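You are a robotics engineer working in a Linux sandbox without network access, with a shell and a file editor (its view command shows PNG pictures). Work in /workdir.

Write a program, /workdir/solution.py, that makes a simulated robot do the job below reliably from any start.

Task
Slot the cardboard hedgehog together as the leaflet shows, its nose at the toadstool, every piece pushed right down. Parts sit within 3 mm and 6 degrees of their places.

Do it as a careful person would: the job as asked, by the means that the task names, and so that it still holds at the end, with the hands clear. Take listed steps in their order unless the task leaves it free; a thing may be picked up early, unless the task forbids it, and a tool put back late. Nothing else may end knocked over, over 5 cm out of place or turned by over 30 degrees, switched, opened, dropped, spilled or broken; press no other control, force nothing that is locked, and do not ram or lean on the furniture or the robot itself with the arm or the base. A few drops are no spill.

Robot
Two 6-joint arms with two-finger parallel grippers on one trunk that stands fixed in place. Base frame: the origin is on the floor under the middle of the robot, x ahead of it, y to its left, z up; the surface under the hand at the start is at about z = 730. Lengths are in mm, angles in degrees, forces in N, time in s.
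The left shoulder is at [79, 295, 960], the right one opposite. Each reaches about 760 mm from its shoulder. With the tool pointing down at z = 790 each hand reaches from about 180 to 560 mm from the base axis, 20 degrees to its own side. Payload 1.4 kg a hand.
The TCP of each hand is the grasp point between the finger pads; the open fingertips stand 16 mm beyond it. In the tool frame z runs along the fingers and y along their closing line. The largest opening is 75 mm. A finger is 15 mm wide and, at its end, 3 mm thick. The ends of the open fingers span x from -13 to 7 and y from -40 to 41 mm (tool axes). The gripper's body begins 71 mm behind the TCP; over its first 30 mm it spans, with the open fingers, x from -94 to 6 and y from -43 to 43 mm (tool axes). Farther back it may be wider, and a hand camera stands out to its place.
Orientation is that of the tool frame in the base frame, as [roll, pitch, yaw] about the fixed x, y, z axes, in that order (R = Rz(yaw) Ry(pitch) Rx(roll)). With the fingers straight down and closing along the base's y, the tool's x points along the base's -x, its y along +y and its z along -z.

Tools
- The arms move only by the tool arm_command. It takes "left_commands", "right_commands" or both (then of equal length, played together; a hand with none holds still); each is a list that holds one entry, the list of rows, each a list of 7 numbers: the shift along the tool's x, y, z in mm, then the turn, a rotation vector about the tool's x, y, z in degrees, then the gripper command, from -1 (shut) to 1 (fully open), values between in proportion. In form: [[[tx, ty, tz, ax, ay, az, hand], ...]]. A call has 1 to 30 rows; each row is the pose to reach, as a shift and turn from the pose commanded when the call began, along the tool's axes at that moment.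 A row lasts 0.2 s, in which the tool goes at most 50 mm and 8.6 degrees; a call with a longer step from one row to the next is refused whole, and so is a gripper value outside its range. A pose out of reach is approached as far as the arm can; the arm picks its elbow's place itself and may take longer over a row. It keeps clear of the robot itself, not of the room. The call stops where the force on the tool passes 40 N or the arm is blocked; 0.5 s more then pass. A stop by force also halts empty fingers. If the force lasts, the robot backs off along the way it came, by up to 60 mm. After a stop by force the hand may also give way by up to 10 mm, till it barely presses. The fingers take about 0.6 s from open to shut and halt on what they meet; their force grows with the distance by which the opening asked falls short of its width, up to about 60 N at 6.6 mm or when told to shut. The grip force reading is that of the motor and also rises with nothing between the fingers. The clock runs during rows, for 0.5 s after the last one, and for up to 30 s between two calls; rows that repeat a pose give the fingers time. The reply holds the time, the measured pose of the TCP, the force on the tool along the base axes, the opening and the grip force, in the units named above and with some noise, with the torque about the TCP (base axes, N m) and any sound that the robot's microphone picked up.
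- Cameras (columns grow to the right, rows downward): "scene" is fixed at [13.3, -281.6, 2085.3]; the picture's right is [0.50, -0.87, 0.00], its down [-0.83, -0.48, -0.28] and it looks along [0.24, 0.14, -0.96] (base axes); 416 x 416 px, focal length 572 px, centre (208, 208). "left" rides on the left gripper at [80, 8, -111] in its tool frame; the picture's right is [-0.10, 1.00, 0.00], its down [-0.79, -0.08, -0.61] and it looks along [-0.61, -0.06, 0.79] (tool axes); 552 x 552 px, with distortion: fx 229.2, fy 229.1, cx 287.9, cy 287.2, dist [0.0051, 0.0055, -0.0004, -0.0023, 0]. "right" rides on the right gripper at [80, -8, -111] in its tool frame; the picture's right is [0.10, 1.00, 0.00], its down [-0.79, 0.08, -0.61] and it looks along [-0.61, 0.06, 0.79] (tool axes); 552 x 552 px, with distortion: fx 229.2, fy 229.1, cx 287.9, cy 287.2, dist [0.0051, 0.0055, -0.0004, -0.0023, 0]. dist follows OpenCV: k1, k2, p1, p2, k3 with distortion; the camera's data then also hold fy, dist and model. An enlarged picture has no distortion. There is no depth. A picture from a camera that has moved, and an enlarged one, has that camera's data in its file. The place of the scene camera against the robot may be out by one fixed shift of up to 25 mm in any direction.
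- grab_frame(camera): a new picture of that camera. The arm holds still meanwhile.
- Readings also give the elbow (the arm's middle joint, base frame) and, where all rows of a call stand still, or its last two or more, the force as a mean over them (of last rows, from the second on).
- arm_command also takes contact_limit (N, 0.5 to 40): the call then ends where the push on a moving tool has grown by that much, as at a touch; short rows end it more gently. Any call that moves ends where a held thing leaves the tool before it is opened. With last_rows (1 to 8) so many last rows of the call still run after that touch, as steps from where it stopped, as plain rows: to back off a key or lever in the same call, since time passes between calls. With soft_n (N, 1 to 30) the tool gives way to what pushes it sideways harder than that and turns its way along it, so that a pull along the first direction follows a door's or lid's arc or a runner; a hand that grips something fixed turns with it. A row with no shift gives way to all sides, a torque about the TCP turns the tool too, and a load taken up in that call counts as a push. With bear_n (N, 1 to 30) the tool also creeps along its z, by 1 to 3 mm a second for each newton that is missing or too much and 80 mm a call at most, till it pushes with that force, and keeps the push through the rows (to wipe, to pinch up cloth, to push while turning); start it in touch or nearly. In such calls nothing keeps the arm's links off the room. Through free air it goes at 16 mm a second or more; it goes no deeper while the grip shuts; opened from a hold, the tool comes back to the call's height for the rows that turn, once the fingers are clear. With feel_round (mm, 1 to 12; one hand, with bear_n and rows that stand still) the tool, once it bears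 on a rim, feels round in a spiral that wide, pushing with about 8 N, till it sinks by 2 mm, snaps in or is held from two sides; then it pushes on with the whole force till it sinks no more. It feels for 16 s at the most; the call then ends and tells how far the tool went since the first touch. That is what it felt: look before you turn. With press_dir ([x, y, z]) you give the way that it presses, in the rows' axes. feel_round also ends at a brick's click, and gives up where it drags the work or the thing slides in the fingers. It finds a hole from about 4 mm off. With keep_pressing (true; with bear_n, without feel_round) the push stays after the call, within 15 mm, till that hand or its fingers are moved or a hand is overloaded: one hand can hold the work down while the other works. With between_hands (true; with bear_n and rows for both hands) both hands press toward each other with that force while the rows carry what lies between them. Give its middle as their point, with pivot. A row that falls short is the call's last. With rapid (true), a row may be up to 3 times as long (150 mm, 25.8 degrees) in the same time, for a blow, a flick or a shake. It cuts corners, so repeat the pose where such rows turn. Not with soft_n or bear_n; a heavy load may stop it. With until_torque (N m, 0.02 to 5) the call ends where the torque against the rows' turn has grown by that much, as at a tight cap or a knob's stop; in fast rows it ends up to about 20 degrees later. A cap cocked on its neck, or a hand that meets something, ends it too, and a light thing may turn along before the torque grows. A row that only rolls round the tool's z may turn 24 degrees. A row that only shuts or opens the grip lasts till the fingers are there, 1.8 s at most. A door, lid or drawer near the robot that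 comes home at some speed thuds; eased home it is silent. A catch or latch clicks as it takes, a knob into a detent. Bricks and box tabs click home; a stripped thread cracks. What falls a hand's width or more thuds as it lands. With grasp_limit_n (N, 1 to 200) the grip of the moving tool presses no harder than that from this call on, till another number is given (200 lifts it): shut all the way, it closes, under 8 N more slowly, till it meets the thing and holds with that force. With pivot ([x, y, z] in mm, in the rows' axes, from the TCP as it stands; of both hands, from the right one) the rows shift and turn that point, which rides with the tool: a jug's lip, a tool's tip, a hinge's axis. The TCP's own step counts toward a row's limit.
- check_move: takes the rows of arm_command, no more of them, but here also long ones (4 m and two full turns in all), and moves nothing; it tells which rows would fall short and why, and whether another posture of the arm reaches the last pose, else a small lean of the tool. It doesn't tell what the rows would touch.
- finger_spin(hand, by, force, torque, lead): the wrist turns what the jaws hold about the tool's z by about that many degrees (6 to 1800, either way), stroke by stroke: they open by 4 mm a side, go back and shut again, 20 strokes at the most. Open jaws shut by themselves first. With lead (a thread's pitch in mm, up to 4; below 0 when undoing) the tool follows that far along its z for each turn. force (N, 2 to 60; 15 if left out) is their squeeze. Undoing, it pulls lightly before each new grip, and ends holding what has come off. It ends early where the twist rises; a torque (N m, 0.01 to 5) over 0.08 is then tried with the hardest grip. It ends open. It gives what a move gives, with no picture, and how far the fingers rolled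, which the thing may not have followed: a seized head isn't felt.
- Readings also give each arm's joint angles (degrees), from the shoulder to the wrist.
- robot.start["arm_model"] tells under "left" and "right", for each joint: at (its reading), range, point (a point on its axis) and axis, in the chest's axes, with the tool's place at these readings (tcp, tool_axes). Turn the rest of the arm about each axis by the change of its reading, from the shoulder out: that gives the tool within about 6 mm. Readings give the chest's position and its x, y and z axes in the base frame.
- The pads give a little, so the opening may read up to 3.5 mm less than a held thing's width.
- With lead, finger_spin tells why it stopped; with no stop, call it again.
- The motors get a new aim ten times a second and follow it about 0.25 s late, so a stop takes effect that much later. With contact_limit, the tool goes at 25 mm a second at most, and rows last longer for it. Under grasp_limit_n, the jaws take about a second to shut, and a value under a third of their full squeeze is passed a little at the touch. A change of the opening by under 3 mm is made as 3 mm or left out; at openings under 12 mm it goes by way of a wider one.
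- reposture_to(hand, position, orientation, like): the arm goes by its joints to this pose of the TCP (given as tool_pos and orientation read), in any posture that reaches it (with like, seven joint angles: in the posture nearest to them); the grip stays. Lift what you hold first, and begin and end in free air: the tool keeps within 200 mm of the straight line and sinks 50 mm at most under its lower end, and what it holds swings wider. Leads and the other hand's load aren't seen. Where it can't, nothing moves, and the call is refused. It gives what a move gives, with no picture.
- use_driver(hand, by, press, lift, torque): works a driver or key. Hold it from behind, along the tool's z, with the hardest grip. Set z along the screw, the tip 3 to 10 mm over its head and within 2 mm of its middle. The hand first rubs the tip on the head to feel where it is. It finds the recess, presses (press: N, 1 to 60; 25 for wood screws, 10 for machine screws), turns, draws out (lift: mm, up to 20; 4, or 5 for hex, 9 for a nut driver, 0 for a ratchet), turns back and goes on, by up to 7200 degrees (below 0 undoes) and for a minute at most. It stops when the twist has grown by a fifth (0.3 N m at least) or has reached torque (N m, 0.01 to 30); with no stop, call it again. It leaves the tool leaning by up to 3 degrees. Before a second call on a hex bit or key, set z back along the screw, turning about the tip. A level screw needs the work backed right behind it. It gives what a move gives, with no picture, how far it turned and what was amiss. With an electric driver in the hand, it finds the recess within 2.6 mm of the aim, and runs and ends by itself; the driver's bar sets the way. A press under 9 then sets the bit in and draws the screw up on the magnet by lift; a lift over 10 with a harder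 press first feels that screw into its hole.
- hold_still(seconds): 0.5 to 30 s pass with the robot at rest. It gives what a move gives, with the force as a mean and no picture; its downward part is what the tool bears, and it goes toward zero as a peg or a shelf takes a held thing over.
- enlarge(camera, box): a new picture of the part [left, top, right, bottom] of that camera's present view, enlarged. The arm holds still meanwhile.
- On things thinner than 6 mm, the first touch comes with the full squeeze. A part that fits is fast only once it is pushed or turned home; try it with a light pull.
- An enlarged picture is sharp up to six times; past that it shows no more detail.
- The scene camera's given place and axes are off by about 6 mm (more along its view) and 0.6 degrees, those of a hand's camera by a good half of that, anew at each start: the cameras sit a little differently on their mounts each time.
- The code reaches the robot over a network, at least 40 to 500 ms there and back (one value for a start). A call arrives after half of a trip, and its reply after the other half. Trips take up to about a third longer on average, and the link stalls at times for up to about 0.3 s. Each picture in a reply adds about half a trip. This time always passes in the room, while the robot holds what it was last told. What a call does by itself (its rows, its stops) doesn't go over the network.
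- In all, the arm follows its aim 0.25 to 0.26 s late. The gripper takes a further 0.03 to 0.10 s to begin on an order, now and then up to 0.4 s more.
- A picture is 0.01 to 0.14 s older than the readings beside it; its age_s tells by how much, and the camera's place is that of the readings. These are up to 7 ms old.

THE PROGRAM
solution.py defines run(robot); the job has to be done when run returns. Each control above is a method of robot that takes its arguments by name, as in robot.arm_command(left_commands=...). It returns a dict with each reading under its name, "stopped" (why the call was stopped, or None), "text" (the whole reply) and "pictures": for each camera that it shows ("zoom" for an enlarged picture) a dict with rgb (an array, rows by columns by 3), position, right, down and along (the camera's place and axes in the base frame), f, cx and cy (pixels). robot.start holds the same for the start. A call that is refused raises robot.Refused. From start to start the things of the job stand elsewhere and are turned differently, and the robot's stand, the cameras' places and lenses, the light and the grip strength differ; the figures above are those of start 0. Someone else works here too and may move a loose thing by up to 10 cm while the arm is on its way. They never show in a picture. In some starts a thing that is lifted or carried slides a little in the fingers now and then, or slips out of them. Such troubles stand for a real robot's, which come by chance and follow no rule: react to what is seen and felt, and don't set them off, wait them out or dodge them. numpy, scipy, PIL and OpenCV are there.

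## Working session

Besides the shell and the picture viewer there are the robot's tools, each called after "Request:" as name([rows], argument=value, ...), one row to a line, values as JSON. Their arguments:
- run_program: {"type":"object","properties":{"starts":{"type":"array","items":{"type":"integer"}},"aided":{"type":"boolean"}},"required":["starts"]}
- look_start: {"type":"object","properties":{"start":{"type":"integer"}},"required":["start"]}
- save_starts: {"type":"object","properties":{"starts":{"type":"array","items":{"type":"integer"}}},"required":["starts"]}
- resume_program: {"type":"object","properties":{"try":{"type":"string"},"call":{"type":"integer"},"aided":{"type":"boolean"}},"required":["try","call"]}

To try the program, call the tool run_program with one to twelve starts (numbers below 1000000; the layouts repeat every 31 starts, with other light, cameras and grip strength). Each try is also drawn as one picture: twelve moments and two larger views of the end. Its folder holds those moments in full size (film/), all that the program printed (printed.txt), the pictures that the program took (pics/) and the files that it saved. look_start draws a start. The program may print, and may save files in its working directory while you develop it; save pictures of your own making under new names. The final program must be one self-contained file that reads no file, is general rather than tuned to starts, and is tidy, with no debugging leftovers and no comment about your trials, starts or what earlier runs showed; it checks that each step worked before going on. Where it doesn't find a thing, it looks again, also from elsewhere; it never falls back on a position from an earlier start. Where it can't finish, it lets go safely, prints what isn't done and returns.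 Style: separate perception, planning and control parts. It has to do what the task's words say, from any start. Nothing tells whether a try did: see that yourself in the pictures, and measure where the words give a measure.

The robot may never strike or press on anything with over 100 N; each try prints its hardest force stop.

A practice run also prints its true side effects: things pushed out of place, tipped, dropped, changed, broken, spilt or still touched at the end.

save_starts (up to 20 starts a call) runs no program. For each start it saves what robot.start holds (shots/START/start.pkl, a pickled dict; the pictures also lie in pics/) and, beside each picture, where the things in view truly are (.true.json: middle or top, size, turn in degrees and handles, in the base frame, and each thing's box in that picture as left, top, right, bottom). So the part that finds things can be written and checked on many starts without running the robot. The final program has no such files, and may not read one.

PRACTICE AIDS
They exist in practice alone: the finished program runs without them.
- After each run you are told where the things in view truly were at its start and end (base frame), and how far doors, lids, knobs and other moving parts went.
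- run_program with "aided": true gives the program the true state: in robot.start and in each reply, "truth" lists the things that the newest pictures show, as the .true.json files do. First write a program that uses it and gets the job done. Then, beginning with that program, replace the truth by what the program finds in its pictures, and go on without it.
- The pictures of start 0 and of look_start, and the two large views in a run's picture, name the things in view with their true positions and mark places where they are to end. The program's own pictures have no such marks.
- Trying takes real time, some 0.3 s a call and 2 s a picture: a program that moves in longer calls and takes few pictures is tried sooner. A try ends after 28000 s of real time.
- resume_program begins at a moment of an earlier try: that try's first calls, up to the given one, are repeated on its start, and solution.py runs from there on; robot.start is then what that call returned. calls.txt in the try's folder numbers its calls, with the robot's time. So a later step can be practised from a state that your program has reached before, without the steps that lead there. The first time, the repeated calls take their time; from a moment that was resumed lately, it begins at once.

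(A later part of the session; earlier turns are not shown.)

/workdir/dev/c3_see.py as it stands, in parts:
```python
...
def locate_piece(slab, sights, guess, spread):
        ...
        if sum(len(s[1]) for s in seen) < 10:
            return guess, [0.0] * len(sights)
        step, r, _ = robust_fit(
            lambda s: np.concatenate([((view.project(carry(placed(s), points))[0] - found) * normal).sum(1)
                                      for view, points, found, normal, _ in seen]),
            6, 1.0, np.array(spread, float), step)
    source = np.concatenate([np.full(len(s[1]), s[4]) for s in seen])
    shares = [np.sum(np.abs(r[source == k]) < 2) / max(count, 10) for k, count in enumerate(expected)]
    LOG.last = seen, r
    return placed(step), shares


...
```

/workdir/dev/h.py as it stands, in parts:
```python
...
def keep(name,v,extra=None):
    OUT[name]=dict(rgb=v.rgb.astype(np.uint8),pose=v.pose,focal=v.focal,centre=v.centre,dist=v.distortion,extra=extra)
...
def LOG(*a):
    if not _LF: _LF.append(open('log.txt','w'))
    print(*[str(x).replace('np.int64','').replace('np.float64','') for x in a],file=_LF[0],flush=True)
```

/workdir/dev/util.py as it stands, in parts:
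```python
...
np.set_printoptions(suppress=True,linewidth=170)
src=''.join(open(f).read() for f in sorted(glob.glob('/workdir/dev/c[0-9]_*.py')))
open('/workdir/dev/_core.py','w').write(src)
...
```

```bash
cd /workdir; cat dev/c4_plan.py dev/c5_arm.py
```

```text
# ======================================================================================
# Planning
# ======================================================================================

DOWN = np.diag([-1.0, 1, -1])
PAD = np.array([(x, 0, z) for x in (-4.5, 0.5, 5.5) for z in (15, 11, 7, 4)])
OPEN_TO_TAKE, OPEN_TO_LEAVE = 22.0, 12.0
FAR = 15.0
ARMS_APART = 35.0

Plan = namedtuple("Plan", "score piece seat arm grip")


class Piece:
    def __init__(self, name, place):
        self.name, self.shape, self.pose = name, SHAPES[name], place
        self.seated = False


class Scene:
    """What is known of the things on the mat. The plinth is loose, and the seated pieces move with it."""

    def __init__(self):
        self.pieces, self.holders = [], []
        self.surroundings = [(block(260, 1000, 85), pose((-120, 0, 0)))]
        self.plinth, self.plinth_spread = np.eye(4), None

    def on_mat(self, but=None):
        return self.holders + [(piece.shape, piece.pose) for piece in self.pieces if piece is not but]

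    def things(self, but=None):
        return [(PLINTH, self.plinth)] + self.on_mat(but) + self.surroundings

    def empty_holders(self):
        return [(slab, place) for slab, place in self.holders if not any(same_spot(place, piece.pose) for piece in self.pieces)]

    def holder_seat(self, name, place):
        return Seat(name, inverse(self.plinth) @ place, HOLDER_HEIGHT)

    def missing(self):
        """The names of the pieces that the hedgehog still lacks."""
        return [seat.name for step in LEAFLET for seat in step][sum(piece.seated for piece in self.pieces):]

    def set_out(self, found):
        """Replaces the pieces that are not yet seated by those found, each of which stands in a holder."""
        self.pieces = [piece for piece in self.pieces if piece.seated] + [Piece(name, place) for name, place in found]
        self.holders += [(HOLDERS[name], place) for name, place in found if not any(same_spot(place, at) for _, at in self.holders)]

    def move_plinth(self, place, spread):
        for piece in self.pieces:
            if piece.seated:
                piece.pose = place @ inverse(self.plinth) @ piece.pose
        self.plinth, self.plinth_spread = place, np.hypot(spread, [0.08, 0.08, 0.04])

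    def doubt_plinth(self, distance):
        self.plinth_spread = np.hypot(self.plinth_spread, np.array([1, 1, 0.4]) * distance)


def facing(position, yaw=0.0, tilt=0.0):
    """A hand that points down, tilted forward by 'tilt' towards the heading 'yaw'."""
    return pose(position, turn((0, 0, yaw)) @ turn((0, -tilt, 0)) @ DOWN)


def clearance(points, things):
    """How far each set of points in a stack keeps from the mat, the leaflet behind it and the things, up to FAR."""
    result = np.minimum(np.minimum(points[..., 2], 115 - 0.9 * points[..., 0] + 0.42 * points[..., 2]), FAR)
    flat, nearest = points.reshape(-1, 3), result.reshape(-1)
    for slab, place in things:
        corners = carry(place, np.stack(np.meshgrid(*zip(slab.low - FAR, slab.high + FAR)), -1).reshape(-1, 3))
        near = np.flatnonzero(flat[:, 2] < corners[:, 2].max())
        near = near[((flat[near] > corners.min(0)) & (flat[near] < corners.max(0))).all(1)]
        nearest[near] = np.minimum(nearest[near], slab.distance(carry(inverse(place), flat[near])))
    return result.min(-1)


def arms_gap(arm, joints, other, other_joints):
    """For each posture of one arm, the least distance to any of the other arm's postures."""
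    (a, a_radii), (b, b_radii) = arm.balls(joints), other.balls(other_joints)
    b, b_radii = b.reshape(-1, 3), np.tile(b_radii, b.size // 3 // len(b_radii))
    return (np.linalg.norm(a[..., None, :] - b, axis=-1) - a_radii[:, None] - b_radii).min((-1, -2))


def grips_on(shape, tilts):
    """Hand poses in a piece's frame with the pads just fully on its faces, and how awkward each is."""
    middle = shape.face_points(2, 0).mean(0)
    offsets = np.array([0, -1, 1, -2, 2, -3, 3]) * (4 if shape.high[0] < 100 else 14)
    depths = np.arange(-140.0, 10)
    grips, costs = [], []
    for yaw in (0, 180):
        for tilt in tilts:
            through = facing(middle, yaw, tilt)
            for offset in offsets:
                pads = PAD + np.stack([0 * depths + offset, 0 * depths, depths], 1)[:, None]
                covered = (shape.beside(carry(through, pads)) < -0.3).all(1)
                if covered.any():
                    grips.append(through @ pose((offset, 0, depths[covered.argmax()] + 1)))
                    aside = abs(carry(grips[-1], PAD.mean(0))[0] - middle[0])
                    costs.append(0.04 * abs(tilt - 10) + 6 * aside / shape.high[0])
    return np.array(grips), np.array(costs)


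def plan_fitting(piece, seat, plinth, arms, things):
    """The best arm and grip to take a piece from where it stands to a seat, either way round if it is symmetric."""
    grips, costs = grips_on(piece.shape, range(-20, 51, 5))
    room_to_take = clearance(carry(piece.pose @ grips, hand_points(OPEN_TO_TAKE)), things)
    ways = [seat] if seat.name == "flank" else [seat, seat._replace(pose=seat.pose @ pose(rotation=(0, 0, 180)))]
    plans = [Plan(-np.inf, piece, seat, None, None)]
    for way in ways:
        target = plinth @ way.pose
        room = np.minimum(room_to_take, clearance(carry(target @ grips, hand_points(OPEN_TO_LEAVE)), things))
        usable = np.flatnonzero(room > 0.5)
        stations = [piece.pose, raised(piece.pose, 35), target, raised(target, seat.depth + 15)]
        swing = np.linalg.norm(gap(piece.pose, target)[3:])
        for arm in arms if len(usable) else ():
            ease = arm.posture(np.array(stations)[:, None] @ grips[usable])[1].min(0)
            across = max(0, -arm.outward * (arm.calibration.kit @ piece.pose)[1, 3])
            score = np.minimum(ease, 15) + ease / 50 + 2 * np.minimum(room[usable], 3.5) - costs[usable] - swing / 90 - across / 40
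            plans.append(Plan(score.max(), piece, way, arm, grips[usable[score.argmax()]]))
    return max(plans, key=lambda plan: plan.score)


def plan_step(pieces, seats, arms, scene):
    """Shares out the pieces of one step of the leaflet among its seats."""
    table = {}
    for k, seat in enumerate(seats):
        earlier = [(SHAPES[s.name], scene.plinth @ s.pose) for s in seats[:k]]
        for piece in pieces:
            table[piece, k] = plan_fitting(piece, seat, scene.plinth, arms, scene.things(but=piece) + earlier)
    choices = [[table[piece, k] for k, piece in enumerate(order)] for order in permutations(pieces, min(len(pieces), len(seats)))]
    return max(choices, key=lambda plans: min(p.score for p in plans) + 0.1 * sum(p.score for p in plans))


def plan_detour(plan, arms, scene):
    """Where no grip reaches both a piece and its seat with ease: the plan to stand the piece in an empty holder
    first, from which one does. None if that is no better."""
    piece, things = plan.piece, scene.things(but=plan.piece)
    best, least = None, plan.score + 4
    for slab, place in scene.empty_holders() if plan.score < 14 else ():
        if slab.high[0] < piece.shape.high[0] + 15:
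            onward = plan_fitting(Piece(piece.name, place), plan.seat, scene.plinth, arms, things)
            if onward.score > least:
                first = plan_fitting(piece, scene.holder_seat(piece.name, place), scene.plinth, arms, things)
                if first.score > least:
                    best, least = first, min(first.score, onward.score)
    return best


def joint_path(corners, spacing=3.0):
    """Postures in even steps from the first corner through the others."""
    path = [corners[0]]
    for a, b in zip(corners, corners[1:]):
        count = int(np.ceil(np.abs(b - a).max() / spacing))
        path += [a + (b - a) * k / count for k in range(1, count + 1)]


def plan_route(arm, goal, body, things, other):
    """A way through joint space to the posture 'goal' that keeps the points 'body', which ride on the hand,
    clear of the things, and the arm clear of the other one. None if there is no such way."""
    ends = np.array([arm.joints, goal])
    hands = arm.hand_at(ends)
    end_room = clearance(carry(hands, body), things)
    least_gap = min(ARMS_APART, arms_gap(arm, ends, other, other.joints).min() - 5)
    best = None
    for height in [-np.inf, *range(90, 331, 30)]:
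        lifts = np.maximum(height - hands[:, 2, 3], 0)
        above = arm.posture(np.array([raised(hand, lift) for hand, lift in zip(hands, lifts)]), ends)[0]
        path = joint_path([ends[0], *above, goal], 1.5)
        along = arm.hand_at(path)
        apart = np.linalg.norm(along[:, None, :2, 3] - hands[:, :2, 3], axis=-1)
        wanted = np.minimum(FAR - 1, (end_room - 1.5 + 0.2 * apart).min(1))
        lack = max((wanted - clearance(carry(along, body), things)).max(), least_gap - arms_gap(arm, path, other, other.joints).min())
        if lack <= 0:
            return path
        if lack < 6 and (best is None or lack < best[0]):
            best = lack, path


def looking_at(point, heading, elevation, distance):
    """The hand whose camera sees a point in the clear part of its picture, beside the fingers."""
    hand = facing((0, 0, 0), heading, 90 - elevation - 12)
    sight = turn((0, 0, heading)) @ turn((0, elevation, 0))[:, 0]
    hand[:3, 3] = point - distance * sight - hand[:3, :3] @ (80, 0, -111)
    return hand


def plan_overview(arm, point, elevation):
    """The posture from which an arm looks down on a point, as nearly at the given elevation as it can."""
    options = [(heading, elevation + steeper, distance) for heading in range(-45, 46, 15)
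               for steeper in (6, 0, -6, -12, -18) for distance in (370, 330)]
    postures, ease = arm.posture(np.array([looking_at(np.asarray(point, float), *option) for option in options]))
    cost = np.abs(np.array(options) - (0, elevation, 370)) @ [0.02, 0.1, 0.01]
    return postures[(np.minimum(ease, 5) - cost).argmax()]


def plan_posts(arm, subjects, things, other, other_postures):
    """Postures from which an arm sees the faces of the subjects, (shape, pose, blockers), the best first."""
    middle = np.mean([carry(place, (shape.low + shape.high) / 2) for shape, place, _ in subjects], 0)
    hands = np.array([looking_at(middle, heading, elevation, distance)
                      for heading in range(-120, 121, 15) for elevation in (35, 45, 55) for distance in (270, 350)])
    postures, ease = arm.posture(hands)
    room = arms_gap(arm, postures, other, other_postures)
    usable = (ease > 5) & (room > ARMS_APART) & (hands[:, 2, 3] > 150)
    posts = []
    for hand, posture, free in zip(hands[usable], postures[usable], room[usable]):
        if clearance(carry(hand, hand_points(0)), things) < FAR:
            continue
        eye = carry(hand, (80, 0, -111))
        worth = []
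        for shape, place, blockers in subjects:
            local = carry(inverse(place), eye)
            rim = shape.rim_points(8) + (0, np.sign(local[1]) * shape.half, 0)
            slant = abs(local[1]) / np.linalg.norm(local)
            worth.append(np.sqrt(unblocked(eye, carry(place, rim), blockers, 0.5).mean()) * min(slant, 0.6) / 0.6)
        cost = np.linalg.norm(eye - middle) / 1500 + np.abs(posture - arm.joints).max() / 600 + max(60 - free, 0) / 200
        posts.append((min(worth) + 0.3 * np.mean(worth) - cost, posture))
    return [posture for _, posture in sorted(posts, key=lambda post: -post[0])]


# ======================================================================================
# Control: one arm
# ======================================================================================


class Trouble(Exception):
    """A step did not work."""


class Calibration:
    """Where an arm's camera truly is in the kit frame at given motor angles. The unknowns are the
    joints' offsets, the camera's seat and the kit's place; every located picture refines them."""
    SPREAD = np.array([2.5] * 6 + [4, 4, 4, 0.5, 0.5, 0.5, 25, 25, 8, 0.2, 0.2, 4])

    def __init__(self, chain, seat, kit):
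        self.chain, self.nominal_seat, self.nominal_kit = chain, seat, kit
        self.sightings = []
        self.values, self.covariance = np.zeros(18), np.diag(self.SPREAD ** 2)
        self.offsets, self.seat, self.kit = self.unpacked(self.values)

    def unpacked(self, values):
        return values[:6], nudged(self.nominal_seat, values[6:12]), nudged(self.nominal_kit, values[12:])

    def camera(self, joints):
        return inverse(self.kit) @ self.chain.links(joints + self.offsets)[0] @ self.seat

    def joints(self, camera, near, limits):
        """The motor angles that put the camera at a pose, and by how much they miss it."""
        joints, miss = self.chain.solve(self.kit @ camera @ inverse(self.seat), near + self.offsets, limits + self.offsets[:, None])
        return joints - self.offsets, miss

    def model(self, values, postures):
        offsets, seat, kit = self.unpacked(values)
        return inverse(kit) @ self.chain.links(postures + offsets)[0] @ seat

    def learn(self, joints, camera):
        """Refits the model, and lets the camera's seat take up what is left over at this posture."""
        self.sightings = [s for s in self.sightings if np.abs(s[0] - joints).max() > 6][-19:] + [(joints, camera)]
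        postures, cameras = map(np.array, zip(*self.sightings))
        self.values, _, self.covariance = robust_fit(
            lambda values: (gap(self.model(values, postures), cameras) * [1, 1, 1, 5, 5, 5]).ravel(),
            18, 2.0, self.SPREAD, self.values, rounds=3)
        self.offsets, self.seat, self.kit = self.unpacked(self.values)
        self.seat = self.seat @ inverse(self.camera(joints)) @ camera

    def doubt(self, joints):
        """By how many mm what the camera sees at this posture may be out of place."""
        postures = np.array([self.sightings[-1][0], joints])
        back = np.linalg.inv(self.model(self.values, postures))
        spots = np.array([carry(back @ self.model(self.values + error, postures), [(0, -130, 270)])
                          for error in np.linalg.cholesky(self.covariance).T])
        return 3 + 1.5 * np.linalg.norm(spots[:, 1] - spots[:, 0])


class Arm:
    """Moves an arm's hand to poses in the kit frame, and takes its pictures."""
    STIFFNESS = np.radians([80, 80, 80, 10, 10, 10]) * 1000
    FRICTION = np.array([0.17, 0.2, 0.1, 0.1, 0.15, 0.15])
    PLAY = 0.1
    STRAIGHT_ELBOW = 22.0

    def __init__(self, robot, side, kit):
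        self.robot, self.side = robot, side
        self.chain = Chain(robot.start, side)
        self.limits = self.chain.limits + [2, -2]
        self.limits[2, 0] = self.STRAIGHT_ELBOW
        self.heading, self.bias, self.slack = np.zeros(6), np.zeros(6), 0.0
        self.note(robot.start)
        self.aim, self.width = self.joints, self.opening
        self.lens = View(robot.start["pictures"][side])
        self.mount = inverse(self.tool) @ self.lens.reported
        self.outward = 1 if side == "left" else -1
        self.parking = np.array([-5.0 * self.outward, 0, 105, 60, 90, 0])
        self.calibration = Calibration(self.chain, self.mount, kit)
        self.fingers = inverse(self.mount)
        self.gains = 1

    def note(self, reply):
        """Takes in the readings; those of the tool's pose are finer than those of the joints."""
        rotation = Rotation.from_euler("xyz", reply[self.side + "_orientation"], degrees=True).as_matrix()
        self.tool = pose(reply[self.side + "_tool_pos"], rotation)
        rough = np.array(reply[self.side + "_joint angles"])[self.chain.used]
        self.joints = self.chain.solve(self.tool, rough, self.chain.limits + [-5, 5])[0]
        self.joints[0] += self.slack
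        self.opening = reply[self.side + "_opening"]
        self.force = reply[self.side + "_wrist_force"]

    def hand_at(self, joints):
        return self.calibration.camera(joints) @ self.fingers

    @property
    def hand(self):
        return self.hand_at(self.joints)

    def posture(self, hands, near=None):
        """The joint angles for hand poses, and how well they keep from the limits (negative: out of reach).
        A nearly straight elbow counts most, because the hand then follows the motors poorly."""
        if near is None:
            towards = (self.calibration.kit @ hands)[..., :3, 3] - self.chain.points[0]
            near = np.tile([0.0, 40, 80, 45, 90, 0], hands.shape[:-2] + (1,))
            near[..., 0] = -np.degrees(np.arctan2(towards[..., 1], towards[..., 0]))
        joints, miss = self.calibration.joints(hands @ inverse(self.fingers), near, self.limits)
        unsure = 2 * self.calibration.offsets
        above = (joints - self.limits[:, 0] + np.minimum(unsure, 0)) * (1, 1, 0.3, 1, 1, 1)
        below = self.limits[:, 1] - joints - np.maximum(unsure, 0)
        return joints, np.maximum(np.minimum(above, below).min(-1), 0) - miss

    def balls(self, joints):
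        """Spheres that cover the arm in the base frame: centres and radii."""
        tool, _, points = self.chain.links(joints)
        shoulder, elbow, wrist = (points[..., k, None, :] for k in (1, 2, 3))
        shares = np.linspace(0.2, 1, 5)[:, None]
        hand = carry(tool, [(-44, 0, -165), (-44, 0, -100), (65, 0, -120), (-18, 0, -38), (0, 0, 0)])
        centres = np.concatenate([shoulder + shares * (elbow - shoulder), elbow + shares * (wrist - elbow), hand], -2)
        return centres, np.array([45] * 10 + [50, 68, 48, 45, 20])

    def play(self, aims, widths=None):
        """Sends the motors through postures, one for each row, with the fingers at the widths."""
        widths = np.broadcast_to(np.minimum(self.width if widths is None else widths, 75), len(aims))
        for first in range(0, len(aims), 30):
            part, openings = np.array(aims[first:first + 30]), widths[first:first + 30]
            steps = inverse(self.chain.links(self.aim)[0]) @ self.chain.links(part)[0]
            rows = np.c_[steps[:, :3, 3], turn_of(steps[:, :3, :3]), openings / 37.5 - 1]
            try:
                reply = self.robot.arm_command(**{self.side + "_commands": [rows.tolist()]})
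            except self.robot.Refused as reason:
                raise Trouble(f"a move of the {self.side} arm was refused: {reason}") from reason
            self.note(reply)
            self.aim, self.width = part[-1], openings[-1]
            LOG('     J', self.side[0], len(part), self.joints.round(1), (self.aim - self.joints).round(1), np.round(self.force))
            if reply["stopped"] or np.abs(self.aim - self.joints).max() > 9:
                LOG('STOPPED', reply["stopped"], (self.aim - self.joints).round(1))
                self.aim = self.joints
                raise Trouble(f"the {self.side} arm was held up ({reply['stopped'] or 'it lags behind its aim'})")

    def follow(self, postures, width=None, bends=None, rest=1):
        """Goes through postures, each aimed a little beyond to overcome the joints' friction.
        What a move without load falls short is added to the aims that follow."""
        aims = []
        for step, posture in zip(np.diff([self.joints, *postures], axis=0), postures):
            self.heading = np.clip(self.heading + 16 * step, -1, 1)
            self.slack = np.clip(self.slack - step[0], -self.PLAY, self.PLAY)
            aims.append(posture + self.bias + self.heading * self.FRICTION)
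        aims = list(np.array(aims) + (0 if bends is None else bends))
        self.play(self.within_row_limits(aims) + aims[-1:] * rest, width)
        if bends is None:
            if np.abs(self.aim - self.bias - self.joints).max() > 1:
                self.play([self.aim] * 3)
            self.bias = np.clip(0.9 * self.bias + 0.4 * np.clip(postures[-1] - self.joints, -0.6, 0.6), -1.5, 1.5)

    def within_row_limits(self, aims):
        rows, last = [], self.aim
        for aim in aims:
            step = gap(*self.chain.links(np.array([last, aim]))[0])
            count = int(max(np.linalg.norm(step[:3]) / 42, np.linalg.norm(step[3:]) / 7.5)) + 1
            rows += [last + (aim - last) * k / count for k in range(1, count + 1)]
            last = aim
        return rows

    def trace(self, hands, forces=None, point=None, width=None, rest=1):
        """Takes the hand through poses. It pushes with the forces, through a point fixed to the hand."""
        hands = np.array(hands)
        postures, ease = self.posture(hands, self.joints)
        if ease.min() < -3:
            raise Trouble(f"the {self.side} arm can't reach far enough")
        bends = None
        if forces is not None:
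            to_base = self.calibration.kit[:3, :3].T
            forces, levers = np.array(forces, float) @ to_base, hands[:, :3, :3] @ point @ to_base
            wrenches = np.c_[np.degrees(forces), np.cross(levers, forces)]
            bends = (wrenches[:, None] @ self.chain.forward(postures)[1])[:, 0] / self.STIFFNESS
        self.follow(postures, width, bends, rest)

    def move(self, goal, pace=25.0, width=None, rest=1):
        """Moves the hand in a straight line, by 'pace' mm a row."""
        start = self.hand
        step = gap(start, goal)
        count = int(max(np.linalg.norm(step[:3]) / pace, np.linalg.norm(step[3:]) / 6)) + 1
        self.trace([between(start, goal, k / count) for k in range(1, count + 1)], width=width, rest=rest)

    def travel(self, path, width=None):
        """Runs along a planned route, slowly at both ends."""
        steps = gap(*(self.hand_at(part) for part in (path[:-1], path[1:])))
        length = np.r_[0, np.cumsum(np.maximum(np.linalg.norm(steps[:, :3], axis=1), 5 * np.linalg.norm(steps[:, 3:], axis=1)) + 1e-6)]
        shares = np.linspace(0, 1, int(length[-1] / 22) + 3)[1:]
        marks = length[-1] * (shares - 0.7 * np.sin(2 * np.pi * shares) / (2 * np.pi))
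        self.follow(np.stack([np.interp(marks, length, column) for column in path.T], 1), width)

    def grip(self, width):
        self.play([self.aim] * 5, width)

    def pinch(self):
        """Shuts the fingers in stages, so that the arm has time to centre itself on the card."""
        self.play([self.aim] * 8, [15, 11.5, 8, 4.5, 0, 0, 0, 0])

    @property
    def holds_card(self):
        return self.width == 0 and 2.5 < self.opening < 6.5

    def shift_frame(self, origin):
        """Starts the calibration afresh, in a kit frame that stands at the pose 'origin' in the present one."""
        self.calibration = Calibration(self.chain, self.mount, self.calibration.kit @ origin)

    def picture(self, focus=None):
        """A picture, enlarged on the points 'focus' if given, with the camera's pose as the calibration has it."""
        if focus is None:
            view = View(self.robot.grab_frame(camera=self.side)["pictures"][self.side])
        else:
            pixels = np.clip(self.lens.project(focus, self.calibration.camera(self.joints))[0], 0, self.lens.size)
            half = np.clip(np.ptp(pixels, axis=0).max() / 2 + 12, 46, 170)
            middle = np.clip((pixels.min(0) + pixels.max(0)) / 2, half, self.lens.size - half)
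            view = View(self.robot.enlarge(camera=self.side, box=np.r_[middle - half, middle + half].tolist())["pictures"]["zoom"])
        view.pose = self.calibration.camera(self.joints)
        view.tint(self.gains)
        return view
```

```bash
cd /workdir; cat dev/c6_build.py | head -250
```

```text
# ======================================================================================
# Control: the job
# ======================================================================================

AROUND_PLINTH = rectangle(-15, 0, 85, 140, 10)
LEAN = 8.0
AHEAD = (450, 0, 750)


class Builder:
    def __init__(self, robot):
        self.arms = [Arm(robot, side, pose(AHEAD)) for side in ("left", "right")]
        self.scene = Scene()

    def other(self, arm):
        return self.arms[arm is self.arms[0]]

    def hands(self):
        return [part for arm in self.arms for part in hand_parts(arm.hand, arm.opening)]

    def look(self, arm, focus=None):
        """Takes a picture, and corrects the arm's calibration and the plinth's place by it.
        Gives the picture, or None if it doesn't show where it was taken."""
        scene, view, doubt = self.scene, arm.picture(focus), min(arm.calibration.doubt(arm.joints), 30)
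        guess = view.pose
        fix = locate_camera(view, doubt, scene.plinth, scene.plinth_spread, scene.on_mat() + self.hands())
        if not fix:
            LOG(arm.side, 'look UNSOUND', round(doubt,1))
            keep(f'bad{len(OUT):03d}',view,(guess,doubt,scene.plinth,scene.plinth_spread,scene.on_mat() + self.hands()))
            return focus is not None and self.look(arm) or None
        LOG(arm.side, 'look', gap(guess, view.pose).round(1), 'doubt', round(doubt,1), round(np.linalg.norm(carry(guess,(0,-130,270))-carry(view.pose,(0,-130,270))),1), fix.rim_count, fix.grid_count, round(fix.rim_agreement,2), round(fix.grid_agreement,2), gap(np.eye(4), fix.plinth)[[0,1,5]].round(1))
        arm.calibration.learn(arm.joints, view.pose)
        scene.move_plinth(fix.plinth, fix.spread)
        return view

    def look_at_plinth(self, arm):
        return self.look(arm, carry(self.scene.plinth, AROUND_PLINTH))

    def go(self, arm, posture, width=None, piece=None):
        """Takes an arm to a posture, round the things and the other arm."""
        body = hand_points(max(arm.opening, width or 0))
        if piece:
            body = np.r_[body, carry(inverse(arm.hand) @ piece.pose, piece.shape.rim_points(5))]
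        path = plan_route(arm, posture, body, self.scene.things(but=piece), self.other(arm))
        if path is None:
            raise Trouble(f"the {arm.side} arm finds no free way")
        arm.travel(path, width)

    def park(self, arm):
        if np.abs(arm.joints - arm.parking).max() > 2:
            self.go(arm, arm.parking)

    def search_plinth(self, arm):
        """Looks from several places till the plinth is in a picture; gives that and the camera's pose from the plinth."""
        for x, y in ((20, 40), (20, -100), (20, 200), (-80, 40), (120, 40)):
            self.go(arm, plan_overview(arm, (x, y * arm.outward, 0), 64), 75)
            view = arm.picture()
            guess = view.pose
            fix = max((camera_by_plinth(view, guess, 30, pose(rotation=(0, 0, yaw))) for yaw in (0, 180)), key=lambda f: f.rim_count)
            LOG('search', arm.side, x, y, fix[3:], gap(guess, fix.camera).round(1), arm.joints.round())
            if fix.rim_count > 220 and fix.rim_agreement > 0.8:
                view.pose = inverse(fix.plinth) @ fix.camera
                return view, guess @ inverse(view.pose)
        raise Trouble("the plinth is nowhere to be seen")

    def find_bearings(self, arm):
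        """Ties an arm's calibration to the kit. The first arm to do so also lays the kit frame on the mat's grid."""
        scene = self.scene
        view, seen_at = self.search_plinth(arm)
        arm.gains = white_balance(view)
        view.tint(arm.gains)
        first = scene.plinth_spread is None
        if first:
            scene.move_plinth(pose((*-grid_crossing(view), 0)), np.array([1.5, 1.5, 0.5]))
        origin = level(seen_at) @ inverse(scene.plinth)
        for shifted in self.arms if first else [arm]:
            shifted.shift_frame(origin)
        arm.calibration.learn(arm.joints, scene.plinth @ view.pose)
        if not self.look(arm):
            raise Trouble("the mat's grid can't be made out")

    def gauge_fingers(self, arm):
        """Finds where the fingers truly are before the arm's camera, with the bright plinth behind them."""
        for x in (-60, -45, -75):
            self.go(arm, arm.posture(facing(self.scene.plinth[:3, 3] + (x, 30 * arm.outward, 130), 0, 10))[0], 75)
            self.look(arm)
            focus = carry(arm.hand, finger_edges(75)[0])
            shots = [(arm.picture(focus), arm.opening)]
            arm.grip(24)
            fingers, share = locate_fingers(shots + [(arm.picture(focus), arm.opening)], arm.fingers)
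            LOG('fingers',gap(arm.fingers,fingers).round(2),share)
            if share > 0.6:
                arm.fingers = fingers
                return
        raise Trouble(f"the {arm.side} fingers can't be made out")

    def overviews(self, arm, shift):
        """Pictures from above one half of the mat, each with what the hands hide in it."""
        sights = []
        for y, elevation in ((40, 78), (40, 48), (130, 64), (220, 64), (310, 64)):
            self.go(arm, plan_overview(arm, (-60, (y + shift) * arm.outward, 0), elevation - abs(shift) / 5), 75)
            sights.append((self.look(arm), self.hands()))
        self.park(arm)
        return [sight for sight in sights if sight[0]]

    def survey(self):
        """Finds the pieces that are still to be fitted; looks from further places while any is missing."""
        scene, sights = self.scene, []
        wanted, last_seen = scene.missing(), [(piece.name, piece.pose) for piece in scene.pieces]
        for shift in (0, 45, -30):
            for arm in self.arms:
                sights += self.overviews(arm, shift)
            built = [(PLINTH, scene.plinth)] + [(piece.shape, piece.pose) for piece in scene.pieces if piece.seated]
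            found = recognise(wanted, sights, built, last_seen) if sights else []
            LOG('survey', len(sights), len(found), [(n, gap(np.eye(4), inverse(scene.plinth) @ p)[[0,1,5]].round().astype(int).tolist()) for n, p in found])
            for k,(v,bl) in enumerate(sights): keep(f'ov_{len(OUT):03d}',v,(scene.plinth,bl))
            if len(found) == len(wanted):
                break
        scene.set_out(found)
        scene.surroundings = [(DECK[0], inverse(between(*(arm.calibration.kit for arm in self.arms), 0.5)) @ DECK[1])]

    def measure(self, piece, arms, spread, shifts=()):
        """Refines a piece's pose by close-ups, trying it also as shifted along its own axes.
        Gives the share of its outline that each picture showed."""
        corners = carry(piece.pose, piece.shape.rim_points(20))
        sights = [(arm.picture(corners), self.scene.things(but=piece) + self.hands()) for arm in arms]
        before = piece.pose
        fits = [locate_piece(piece.shape, sights, piece.pose @ pose(shift), spread) for shift in ((0, 0, 0), *shifts)]
        piece.pose, shares = max(fits, key=lambda fit: sum(fit[1]) + 0.12 * (fit is fits[0]))
        LOG('measure', piece.name, gap(np.eye(4), inverse(before) @ piece.pose).round(1), np.round(shares, 2), [(gap(np.eye(4), inverse(before) @ p)[:3].round(1).tolist(), np.round(s, 2).tolist()) for p, s in fits if np.abs(gap(p, piece.pose)[:3]).max() > 1])
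        for k,(v,bl) in enumerate(sights): keep(f'{len(OUT):03d}_{piece.name}',v,(piece.name,piece.pose,before,spread,bl))
        return shares

    def get_ready(self):
        for arm in self.arms:
            self.park(arm)
        for arm in self.arms:
            self.find_bearings(arm)
            self.park(arm)
        self.survey()
        for arm in self.arms:
            self.gauge_fingers(arm)
            self.park(arm)

    def plan(self, seats):
        name = seats[0].name
        pieces = [piece for piece in self.scene.pieces if piece.name == name and not piece.seated]
        if not pieces:
            raise Trouble(f"no {name} stands on the mat")
        plan = plan_step(pieces, seats, self.arms, self.scene)[0]
        if plan.arm is None:
            raise Trouble(f"there is no room to grip the {name}")
        LOG('=====', plan.piece.name, plan.arm.side, round(plan.score,1), carry(plan.grip,(0,0,16)).round(), plan.grip[:3,2].round(2))
        return plan

    def fill(self, seats):
        """Fills the first of the seats that are left in a step of the leaflet. After a mishap it starts afresh."""
        for tries_left in (3, 2, 1, 0):
            fitting = None
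            try:
                plan = self.plan(seats)
                detour = plan_detour(plan, self.arms, self.scene)
                fitting = Fitting(self, detour or plan)
                if detour:
                    LOG('DETOUR', detour.arm.side, round(detour.score,1), detour.seat.pose[:3,3].round(), detour.grip[:3,2].round(2))
                    fitting.move_over()
                    fitting = Fitting(self, self.plan(seats))
                return fitting.run()
            except Trouble as trouble:
                LOG('MISHAP', trouble)
                if fitting:
                    fitting.abandon()
                if not tries_left:
                    raise
                print(f"Trying again, because {trouble}.")
            self.withdraw()
            self.scene.doubt_plinth(3.0)
            self.survey()

    def withdraw(self):
        """Parks both arms, the one further from the plinth first unless the other is in its way."""
        near, far = sorted(self.arms, key=lambda arm: np.linalg.norm(arm.hand[:3, 3]))
        with suppress(Trouble):
            self.park(far)
        self.park(near)
        self.park(far)


class Fitting:
    """The way of one piece from its holder to its seat: one arm carries it while the other watches."""

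    def __init__(self, builder, plan):
        self.builder, self.scene = builder, builder.scene
        self.piece, self.seat, self.arm, self.grip = plan.piece, plan.seat, plan.arm, plan.grip
        self.watcher = builder.other(plan.arm)
        self.home, self.engaged = plan.piece.pose, False

    @property
    def target(self):
        return self.scene.plinth @ self.seat.pose

    def offset(self):
        """Where the held piece is in its seat's frame, as the hand tells it."""
        self.piece.pose = self.arm.hand @ inverse(self.grip)
        return gap(np.eye(4), inverse(self.target) @ self.piece.pose)

    def sense(self):
        self.offset()
        self.builder.look(self.arm)
        LOG('  at', self.offset().round(1), self.arm.force)
        return self.offset()

    def steer(self, keys):
        """Takes the held piece through (pose, force) pairs in its seat's frame."""
        self.arm.trace([self.target @ place @ self.grip for place, _ in keys],
                       [self.target[:3, :3] @ force for _, force in keys], inverse(self.grip)[:3, 3])
        LOG('  steered', self.offset().round(1), self.arm.force)
        return self.offset()

    def post_watcher(self, sweep, elsewhere=False):
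        """Stands the idle arm where it sees the piece go in and keeps clear of the working arm's postures 'sweep'."""
        watcher, shape, things = self.watcher, self.piece.shape, self.scene.things(but=self.piece)
        hover = raised(self.target, self.seat.depth + 16)
        subjects = [(shape, hover, things + hand_parts(hover @ self.grip, CARD)), (shape, self.target, things)]
        posts = plan_posts(watcher, subjects, self.scene.things(), self.arm, sweep)
        for posture in [post for post in posts if not elsewhere or np.abs(post - watcher.joints).max() > 15][:6]:
            path = plan_route(watcher, posture, hand_points(watcher.opening), self.scene.things(), self.arm)
            if path is not None:
                watcher.travel(path, width=OPEN_TO_LEAVE)
                LOG('post', watcher.side, watcher.hand[:3,3].round(), watcher.hand[:3,2].round(2), watcher.joints.round())
                self.builder.look(watcher)
                return True
        return False

    def take(self):
        """Picks the piece up from where it stands."""
        builder, arm, piece = self.builder, self.arm, self.piece
        builder.go(arm, arm.posture(raised(piece.pose, 45) @ self.grip)[0], OPEN_TO_TAKE)
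        builder.look(arm)
        spread = [1.2, 1, 0.3, 1, 0.3, min(1.2, 60 / piece.shape.high[0])]
        if builder.measure(piece, [arm], spread, [(0, 2, 0), (0, -2, 0)])[0] < 0.25:
            raise Trouble(f"the {piece.name} isn't seen where it stood")
        self.engaged = True
        arm.move(raised(piece.pose, 8) @ self.grip, pace=10)
        builder.look(arm)
        arm.move(piece.pose @ self.grip, pace=4)
        arm.pinch()
        if not arm.holds_card:
            raise Trouble(f"the fingers missed the {piece.name}")
```

```bash
cd /workdir; cat dev/c6_build.py | tail -n +251; cat dev/c7_run.py
```

```text
        builder.look(arm)
        LOG('took', gap(self.grip, inverse(piece.pose) @ arm.hand).round(1), arm.opening, arm.force)
        self.grip = held_flat(inverse(piece.pose) @ arm.hand)
        arm.move(raised(arm.hand, 35), pace=5)
        self.confirm_hold()

    def confirm_hold(self):
        if not self.arm.holds_card:
            raise Trouble(f"the {self.piece.name} has slipped out of the fingers")

    def bring(self):
        """Carries the piece to just above its seat."""
        self.offset()
        self.builder.go(self.arm, self.arm.posture(raised(self.target, self.seat.depth + 16) @ self.grip)[0], piece=self.piece)
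        self.offset()

    def check_grip(self):
        """Measures how the piece sits in the fingers, and where the plinth is; tells whether that worked."""
        self.confirm_hold()
        self.scene.doubt_plinth(1.0)
        self.builder.look_at_plinth(self.watcher)
        for slide in (2, 6):
            self.sense()
            shares = self.builder.measure(self.piece, [self.watcher, self.arm], [slide, 0.5, slide, 0.3, slide, 0.3])
            if shares[0] > 0.35 and shares[1] > 0.2:
                self.grip = inverse(self.piece.pose) @ self.arm.hand
                return True
        self.offset()
        return False

    def enter_tabs(self, shove):
        """Tabs have no lead-in across the card. So the piece leans, dips one edge into the slot, slides that
        edge on to the slot's wall, where it drops in, and only then stands up."""
        depth, body, things = self.seat.depth, hand_points(CARD), self.scene.things(but=self.piece)

        def leaning(way, y, z, lean=LEAN):
            return pose((0, y, z), (-way * lean, 0, 0))

        def room(way):
            hand = self.target @ leaning(way, 0, depth - 4) @ self.grip
            ease = self.arm.posture(hand)[1]
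            return clearance(carry(hand, body), things) + min(ease, 10) + ease / 100

        way = max((1, -1), key=room)
        self.line_up(leaning(way, -1.5 * way, depth + 4))
        self.glide(leaning(way, -1.5 * way, depth + 0.5))
        at = self.steer([(leaning(way, way * (3.5 * k - 1.5), depth - 1.5 * k), (0, way * shove * k, -push))
                         for k in (0, 0.35, 0.7, 1, 1) for push in (0.5, 0.5, 2, 2)])
        return self.steer([(leaning(way, way * (1 - k), at[2] * (1 - k), LEAN * max(1 - 1.5 * k, 0)), (wag, way * shove * (1 - k), -2))
                           for k, wag in zip(np.linspace(0.1, 1, 10), 0.6 * np.sin(np.arange(10) * np.pi / 3))])

    def glide(self, place):
        """Moves the held piece freely to a pose in its seat's frame."""
        self.arm.move(self.target @ place @ self.grip, pace=3)
        LOG('  glided', place[:3,3].round(1), self.offset().round(1), self.arm.force)
        return self.offset()

    def line_up(self, place):
        """Brings the held piece to a pose in its seat's frame, as closely as the arm allows."""
        for _ in range(5):
            for _ in range(3):
                if np.abs(self.glide(place)[:2] - place[:2, 3]).max() < 0.7:
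                    break
            if np.abs(self.sense()[:2] - place[:2, 3]).max() < 1.1:
                break

    def enter_slots(self, aside):
        """Crossing slots have flared mouths, which guide the piece on its way straight down.
        Where it catches, it circles under a light push. 'aside' shifts the aim along the card."""
        depth = self.seat.depth
        circle = [(aside + 2.5 * np.cos(a), 2.5 * np.sin(a), -1) for a in np.radians(np.arange(0, 721, 60))] + [(aside, 0, -2)]
        self.line_up(pose((aside, 0, depth + 4)))
        for height in np.linspace(depth - 3, 2, round(depth / 6)):
            at = self.glide(pose((aside, 0, height)))
            if at[2] > height + 3:
                at = self.steer([(pose((x, y, at[2] + z)), (0, 0, -1)) for x, y, z in circle])
                if at[2] > height + 3:
                    break
        return at

    def push_home(self, at):
        """Pushes the piece down where it has entered; tells whether it sits right down.
        A seat beyond the legs gets no push, which would tip the hedgehog over them."""
        if self.seat.pose[2, 3] > PLINTH_TOP and not LEG_SLOTS[1] < self.seat.pose[1, 3] < LEG_SLOTS[0]:
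            return self.sense()[2] < 6
        self.steer([(pose((*at[:2], at[2] * k)), (0, 0, -1.5)) for k in (0.5, 0)] + [(pose((*at[:2], 0)), (0, 0, -3.5))] * 2)
        self.scene.doubt_plinth(2.0)
        at = self.sense()
        self.steer([(pose(at[:3]), (0, 0, -push)) for push in (2, 0.5)])
        return -4.5 < at[2] < 2 and np.abs(at[:2]).max() < 5

    def insert(self):
        """Gets the held piece down into its seat, lifting it and measuring afresh where that fails."""
        depth = self.seat.depth
        for attempt, aside in enumerate((0, 0, 2.5, -2.5, 0)):
            if not self.check_grip():
                LOG('REPOST')
                self.post_watcher(self.arm.posture(np.array([self.piece.pose, self.target]) @ self.grip)[0], elsewhere=True)
                continue
            at = self.enter_tabs(0.9 + 0.3 * attempt) if self.seat.pose[2, 3] < PLINTH_TOP else self.enter_slots(aside)
            if at[2] < depth / 2 and self.push_home(at):
                return
            LOG('RETRY')
            self.scene.doubt_plinth(3.0)
            self.lift_clear()
        raise Trouble(f"the {self.piece.name} won't go in")

    def lift_clear(self):
        lift = self.seat.depth + 14 - self.offset()[2]
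        if lift > 2:
            self.arm.move(raised(self.arm.hand, lift), pace=4)
            self.offset()

    def let_go(self):
        things = self.scene.things(but=self.piece)
        width = max((OPEN_TO_LEAVE, 16, 20), key=lambda w: min((w - CARD) / 2, clearance(carry(self.arm.hand, hand_points(w)), things)))
        self.arm.grip(width)
        self.arm.move(raised(self.arm.hand, 45), pace=7)
        self.engaged = False

    def sits_right(self):
        """Looks whether the piece, now free, is right down in its seat."""
        self.piece.pose = self.target
        self.scene.doubt_plinth(1.0)
        self.builder.look_at_plinth(self.watcher)
        self.builder.look(self.arm)
        self.piece.pose = self.target
        shares = self.builder.measure(self.piece, [self.watcher, self.arm], [0.7, 0.5, 2, 0.7, 1, 0.5], [(0, 0, 6)])
        off = gap(self.target, self.piece.pose)
        LOG('SITS', self.piece.name, off.round(1), np.round(shares, 2))
        return max(shares) > 0.25 and off[2] < 3 and np.abs(off[3:]).max() < 6

    def run(self):
        arm, piece = self.arm, self.piece
        stations = [piece.pose, raised(piece.pose, 60), raised(self.target, self.seat.depth + 40), self.target]
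        stations = arm.posture(np.array(stations) @ self.grip)[0]
        posted = self.post_watcher(joint_path([arm.joints, stations[1], *stations], 8))
        if not posted:
            self.builder.park(self.watcher)
        for _ in range(3):
            self.take()
            self.bring()
            posted = posted or self.post_watcher(joint_path([arm.joints, stations[-1]], 8))
            if not posted:
                raise Trouble("there is no place to watch from")
            try:
                self.insert()
            except Trouble:
                if arm.holds_card:
                    raise
            self.let_go()
            if self.sits_right():
                piece.pose, piece.seated = self.target, True
                return
        raise Trouble(f"the {piece.name} doesn't sit right")

    def set_down(self):
        """Stands the held piece in the holder that is its seat for now."""
        self.bring()
        for attempt in range(4):
            self.lift_clear()
            self.sense()
            if self.enter_tabs(1.5 + 0.5 * attempt)[2] < HOLDER_HEIGHT / 2:
                break
        self.let_go()
        self.piece.pose = self.target

    def move_over(self):
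        """Takes the piece from its holder to another."""
        self.builder.park(self.watcher)
        self.take()
        self.set_down()

    def abandon(self):
        """Frees the hand after a mishap; a piece that it holds goes back into its holder."""
        if self.arm.holds_card:
            self.lift_clear()
            self.builder.park(self.watcher)
            self.seat = self.scene.holder_seat(self.piece.name, self.home)
            self.set_down()
        elif self.engaged:
            with suppress(Trouble):
                self.let_go()
        self.piece.pose = self.home


def held_flat(grip):
    """The grip with the piece lying flat between the pads."""
    across = grip[:3, 1] * np.sign(grip[1, 1])
    return pose(grip[:3, 3] * (1, 0, 1), turn(np.degrees(np.cross(across, (0, 1, 0)))) @ grip[:3, :3])



def run(robot):
    builder = Builder(robot)
    try:
        builder.get_ready()
        for seats in LEAFLET:
            for k in range(len(seats)):
                builder.fill(seats[k:])
    except Trouble as trouble:
        print(f"Stopped, because {trouble}.")
    try:
        builder.withdraw()
    except Trouble as trouble:
        print(f"The hands are not parked, because {trouble}.")
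    missing = builder.scene.missing()
    print("Not fitted: " + ", ".join(missing) if missing else "The hedgehog is complete.")
```

```bash
cd /workdir; python3 -c "import black" ; python3 -c "import pyflakes"; python3 -c "import pycodestyle"; python3 --version
cat > dev/strip.py <<'E'
import re,glob,sys
parts=[]
for f in sorted(glob.glob('/workdir/dev/c[0-9]_*.py')):
    out=[]
    for l in open(f).read().split('\n'):
        s=l.strip()
        if s.startswith(('LOG(','LOG.last','keep(')) or (s.startswith('for k,(v,bl)') and 'keep(' in s): continue
        if s.endswith('#DEV'): continue
        out.append(l)
    parts.append('\n'.join(out).strip('\n'))
t='\n\n\n'.join(parts)+'\n'
t=re.sub(r'\n{4,}','\n\n\n',t)
open(sys.argv[1],'w').write(t)
E
python3 dev/strip.py /tmp/final.py; wc /tmp/final.py; awk 'length>120' /tmp/final.py | wc -l; awk 'length>120 {print FILENAME":"FNR": "length}' /tmp/final.py | wc -l; grep -n "LOG\|keep(" /tmp/final.py
```

```text
Python 3.13.15
 1666 10145 83913 /tmp/final.py
29
29Traceback (most recent call last):
  File "<string>", line 1, in <module>
    import black
ModuleNotFoundError: No module named 'black'
Traceback (most recent call last):
  File "<string>", line 1, in <module>
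    import pyflakes
ModuleNotFoundError: No module named 'pyflakes'
Traceback (most recent call last):
  File "<string>", line 1, in <module>
    import pycodestyle
ModuleNotFoundError: No module named 'pycodestyle'
```

```bash
cd /workdir; for f in dev/c[0-9]_*.py; do awk -v f=$f 'length>120 && $0 !~ /LOG|keep\(/ {print f":"FNR": "$0}' $f; done
```

```text
dev/c2_kit.py:27:         self._distance = (cv2.distanceTransform(1 - mask, cv2.DIST_L2, 5) - cv2.distanceTransform(mask, cv2.DIST_L2, 5)) / 2
dev/c2_kit.py:84:     "toadstool": Slab(mirrored([(4.4, 0), (7, 3.5), (7, 11), (9, 11), (6, 33)] + arc(0, 33, 19, np.linspace(0, 90, 7))[:-1] + [(0, 52)])),
dev/c2_kit.py:85:     "apple": Slab(mirrored(slot(11.5, 0, 10) + [(21, 0), (21, 6)] + [(28 * x, 27 + 30 * z) for x, z in arc(0, 0, 1, range(-30, 76, 15))]
dev/c3_see.py:234:         on_mat = is_mat(read_at(view.smooth, found + 2 * lines.normal)) & is_mat(read_at(view.smooth, found - 2 * lines.normal))
dev/c3_see.py:247:                agreement(rim[1][edges.index][bare], on_rim[bare]), agreement(grid[1][lines.index][on_mat], on_grid[on_mat]))
dev/c3_see.py:277:         fix = next((other for other in others if is_sound(other) and other.rim_count > fix.rim_count + 20 and other.grid_count > 60), by_grid)
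dev/c3_see.py:407:     found = [(place, length, width) for place, length, width in patches(covered, points) if 12 < length < 290 and 8 < width < 50]
dev/c3_see.py:408:     return [patch for patch in found if all(slab.distance(carry(inverse(at), raised(patch[0], 6)[:3, 3])) > 3 for slab, at in known)]
dev/c3_see.py:416:     usable = (points[:, 2] > 0.55 * shape.high[2]) & (shape.beside(points - 2.5 * outward) < -1.5) & (shape.beside(points + 3 * outward) > 2)
dev/c3_see.py:440:     """The score of a piece that stands on a footprint, and its pose there. The wrong way round, it would hide bare mat."""
dev/c3_see.py:460:     table = [{name: match_piece(name, footprint, views) for name in set(names)} for footprint in find_footprints(views, known)]
dev/c3_see.py:462:     stayed = np.array([[any(seen == name and same_spot(place, row[name][1]) for seen, place in last_seen) for name in names]
dev/c3_see.py:470:         found.append((name, locate_piece(HOLDERS[name], [(view, things + hands) for view, hands in sights], place, spread)[0]))
dev/c4_plan.py:36:         return [(slab, place) for slab, place in self.holders if not any(same_spot(place, piece.pose) for piece in self.pieces)]
dev/c4_plan.py:48:         self.holders += [(HOLDERS[name], place) for name, place in found if not any(same_spot(place, at) for _, at in self.holders)]
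dev/c4_plan.py:118:             score = np.minimum(ease, 15) + ease / 50 + 2 * np.minimum(room[usable], 3.5) - costs[usable] - swing / 90 - across / 40
dev/c4_plan.py:130:     choices = [[table[piece, k] for k, piece in enumerate(order)] for order in permutations(pieces, min(len(pieces), len(seats)))]
dev/c4_plan.py:173:         lack = max((wanted - clearance(carry(along, body), things)).max(), least_gap - arms_gap(arm, path, other, other.joints).min())
dev/c5_arm.py:30:         joints, miss = self.chain.solve(self.kit @ camera @ inverse(self.seat), near + self.offsets, limits + self.offsets[:, None])
dev/c5_arm.py:185:         length = np.r_[0, np.cumsum(np.maximum(np.linalg.norm(steps[:, :3], axis=1), 5 * np.linalg.norm(steps[:, 3:], axis=1)) + 1e-6)]
dev/c5_arm.py:213:             view = View(self.robot.enlarge(camera=self.side, box=np.r_[middle - half, middle + half].tolist())["pictures"]["zoom"])
dev/c6_build.py:55:         """Looks from several places till the plinth is in a picture; gives that and the camera's pose from the plinth."""
dev/c6_build.py:60:             fix = max((camera_by_plinth(view, guess, 30, pose(rotation=(0, 0, yaw))) for yaw in (0, 180)), key=lambda f: f.rim_count)
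dev/c6_build.py:264:         self.builder.go(self.arm, self.arm.posture(raised(self.target, self.seat.depth + 16) @ self.grip)[0], piece=self.piece)
dev/c6_build.py:299:         return self.steer([(leaning(way, way * (1 - k), at[2] * (1 - k), LEAN * max(1 - 1.5 * k, 0)), (wag, way * shove * (1 - k), -2))
dev/c6_build.py:321:         circle = [(aside + 2.5 * np.cos(a), 2.5 * np.sin(a), -1) for a in np.radians(np.arange(0, 721, 60))] + [(aside, 0, -2)]
dev/c6_build.py:336:         self.steer([(pose((*at[:2], at[2] * k)), (0, 0, -1.5)) for k in (0.5, 0)] + [(pose((*at[:2], 0)), (0, 0, -3.5))] * 2)
dev/c6_build.py:348:                 self.post_watcher(self.arm.posture(np.array([self.piece.pose, self.target]) @ self.grip)[0], elsewhere=True)
dev/c6_build.py:366:         width = max((OPEN_TO_LEAVE, 16, 20), key=lambda w: min((w - CARD) / 2, clearance(carry(self.arm.hand, hand_points(w)), things)))
```

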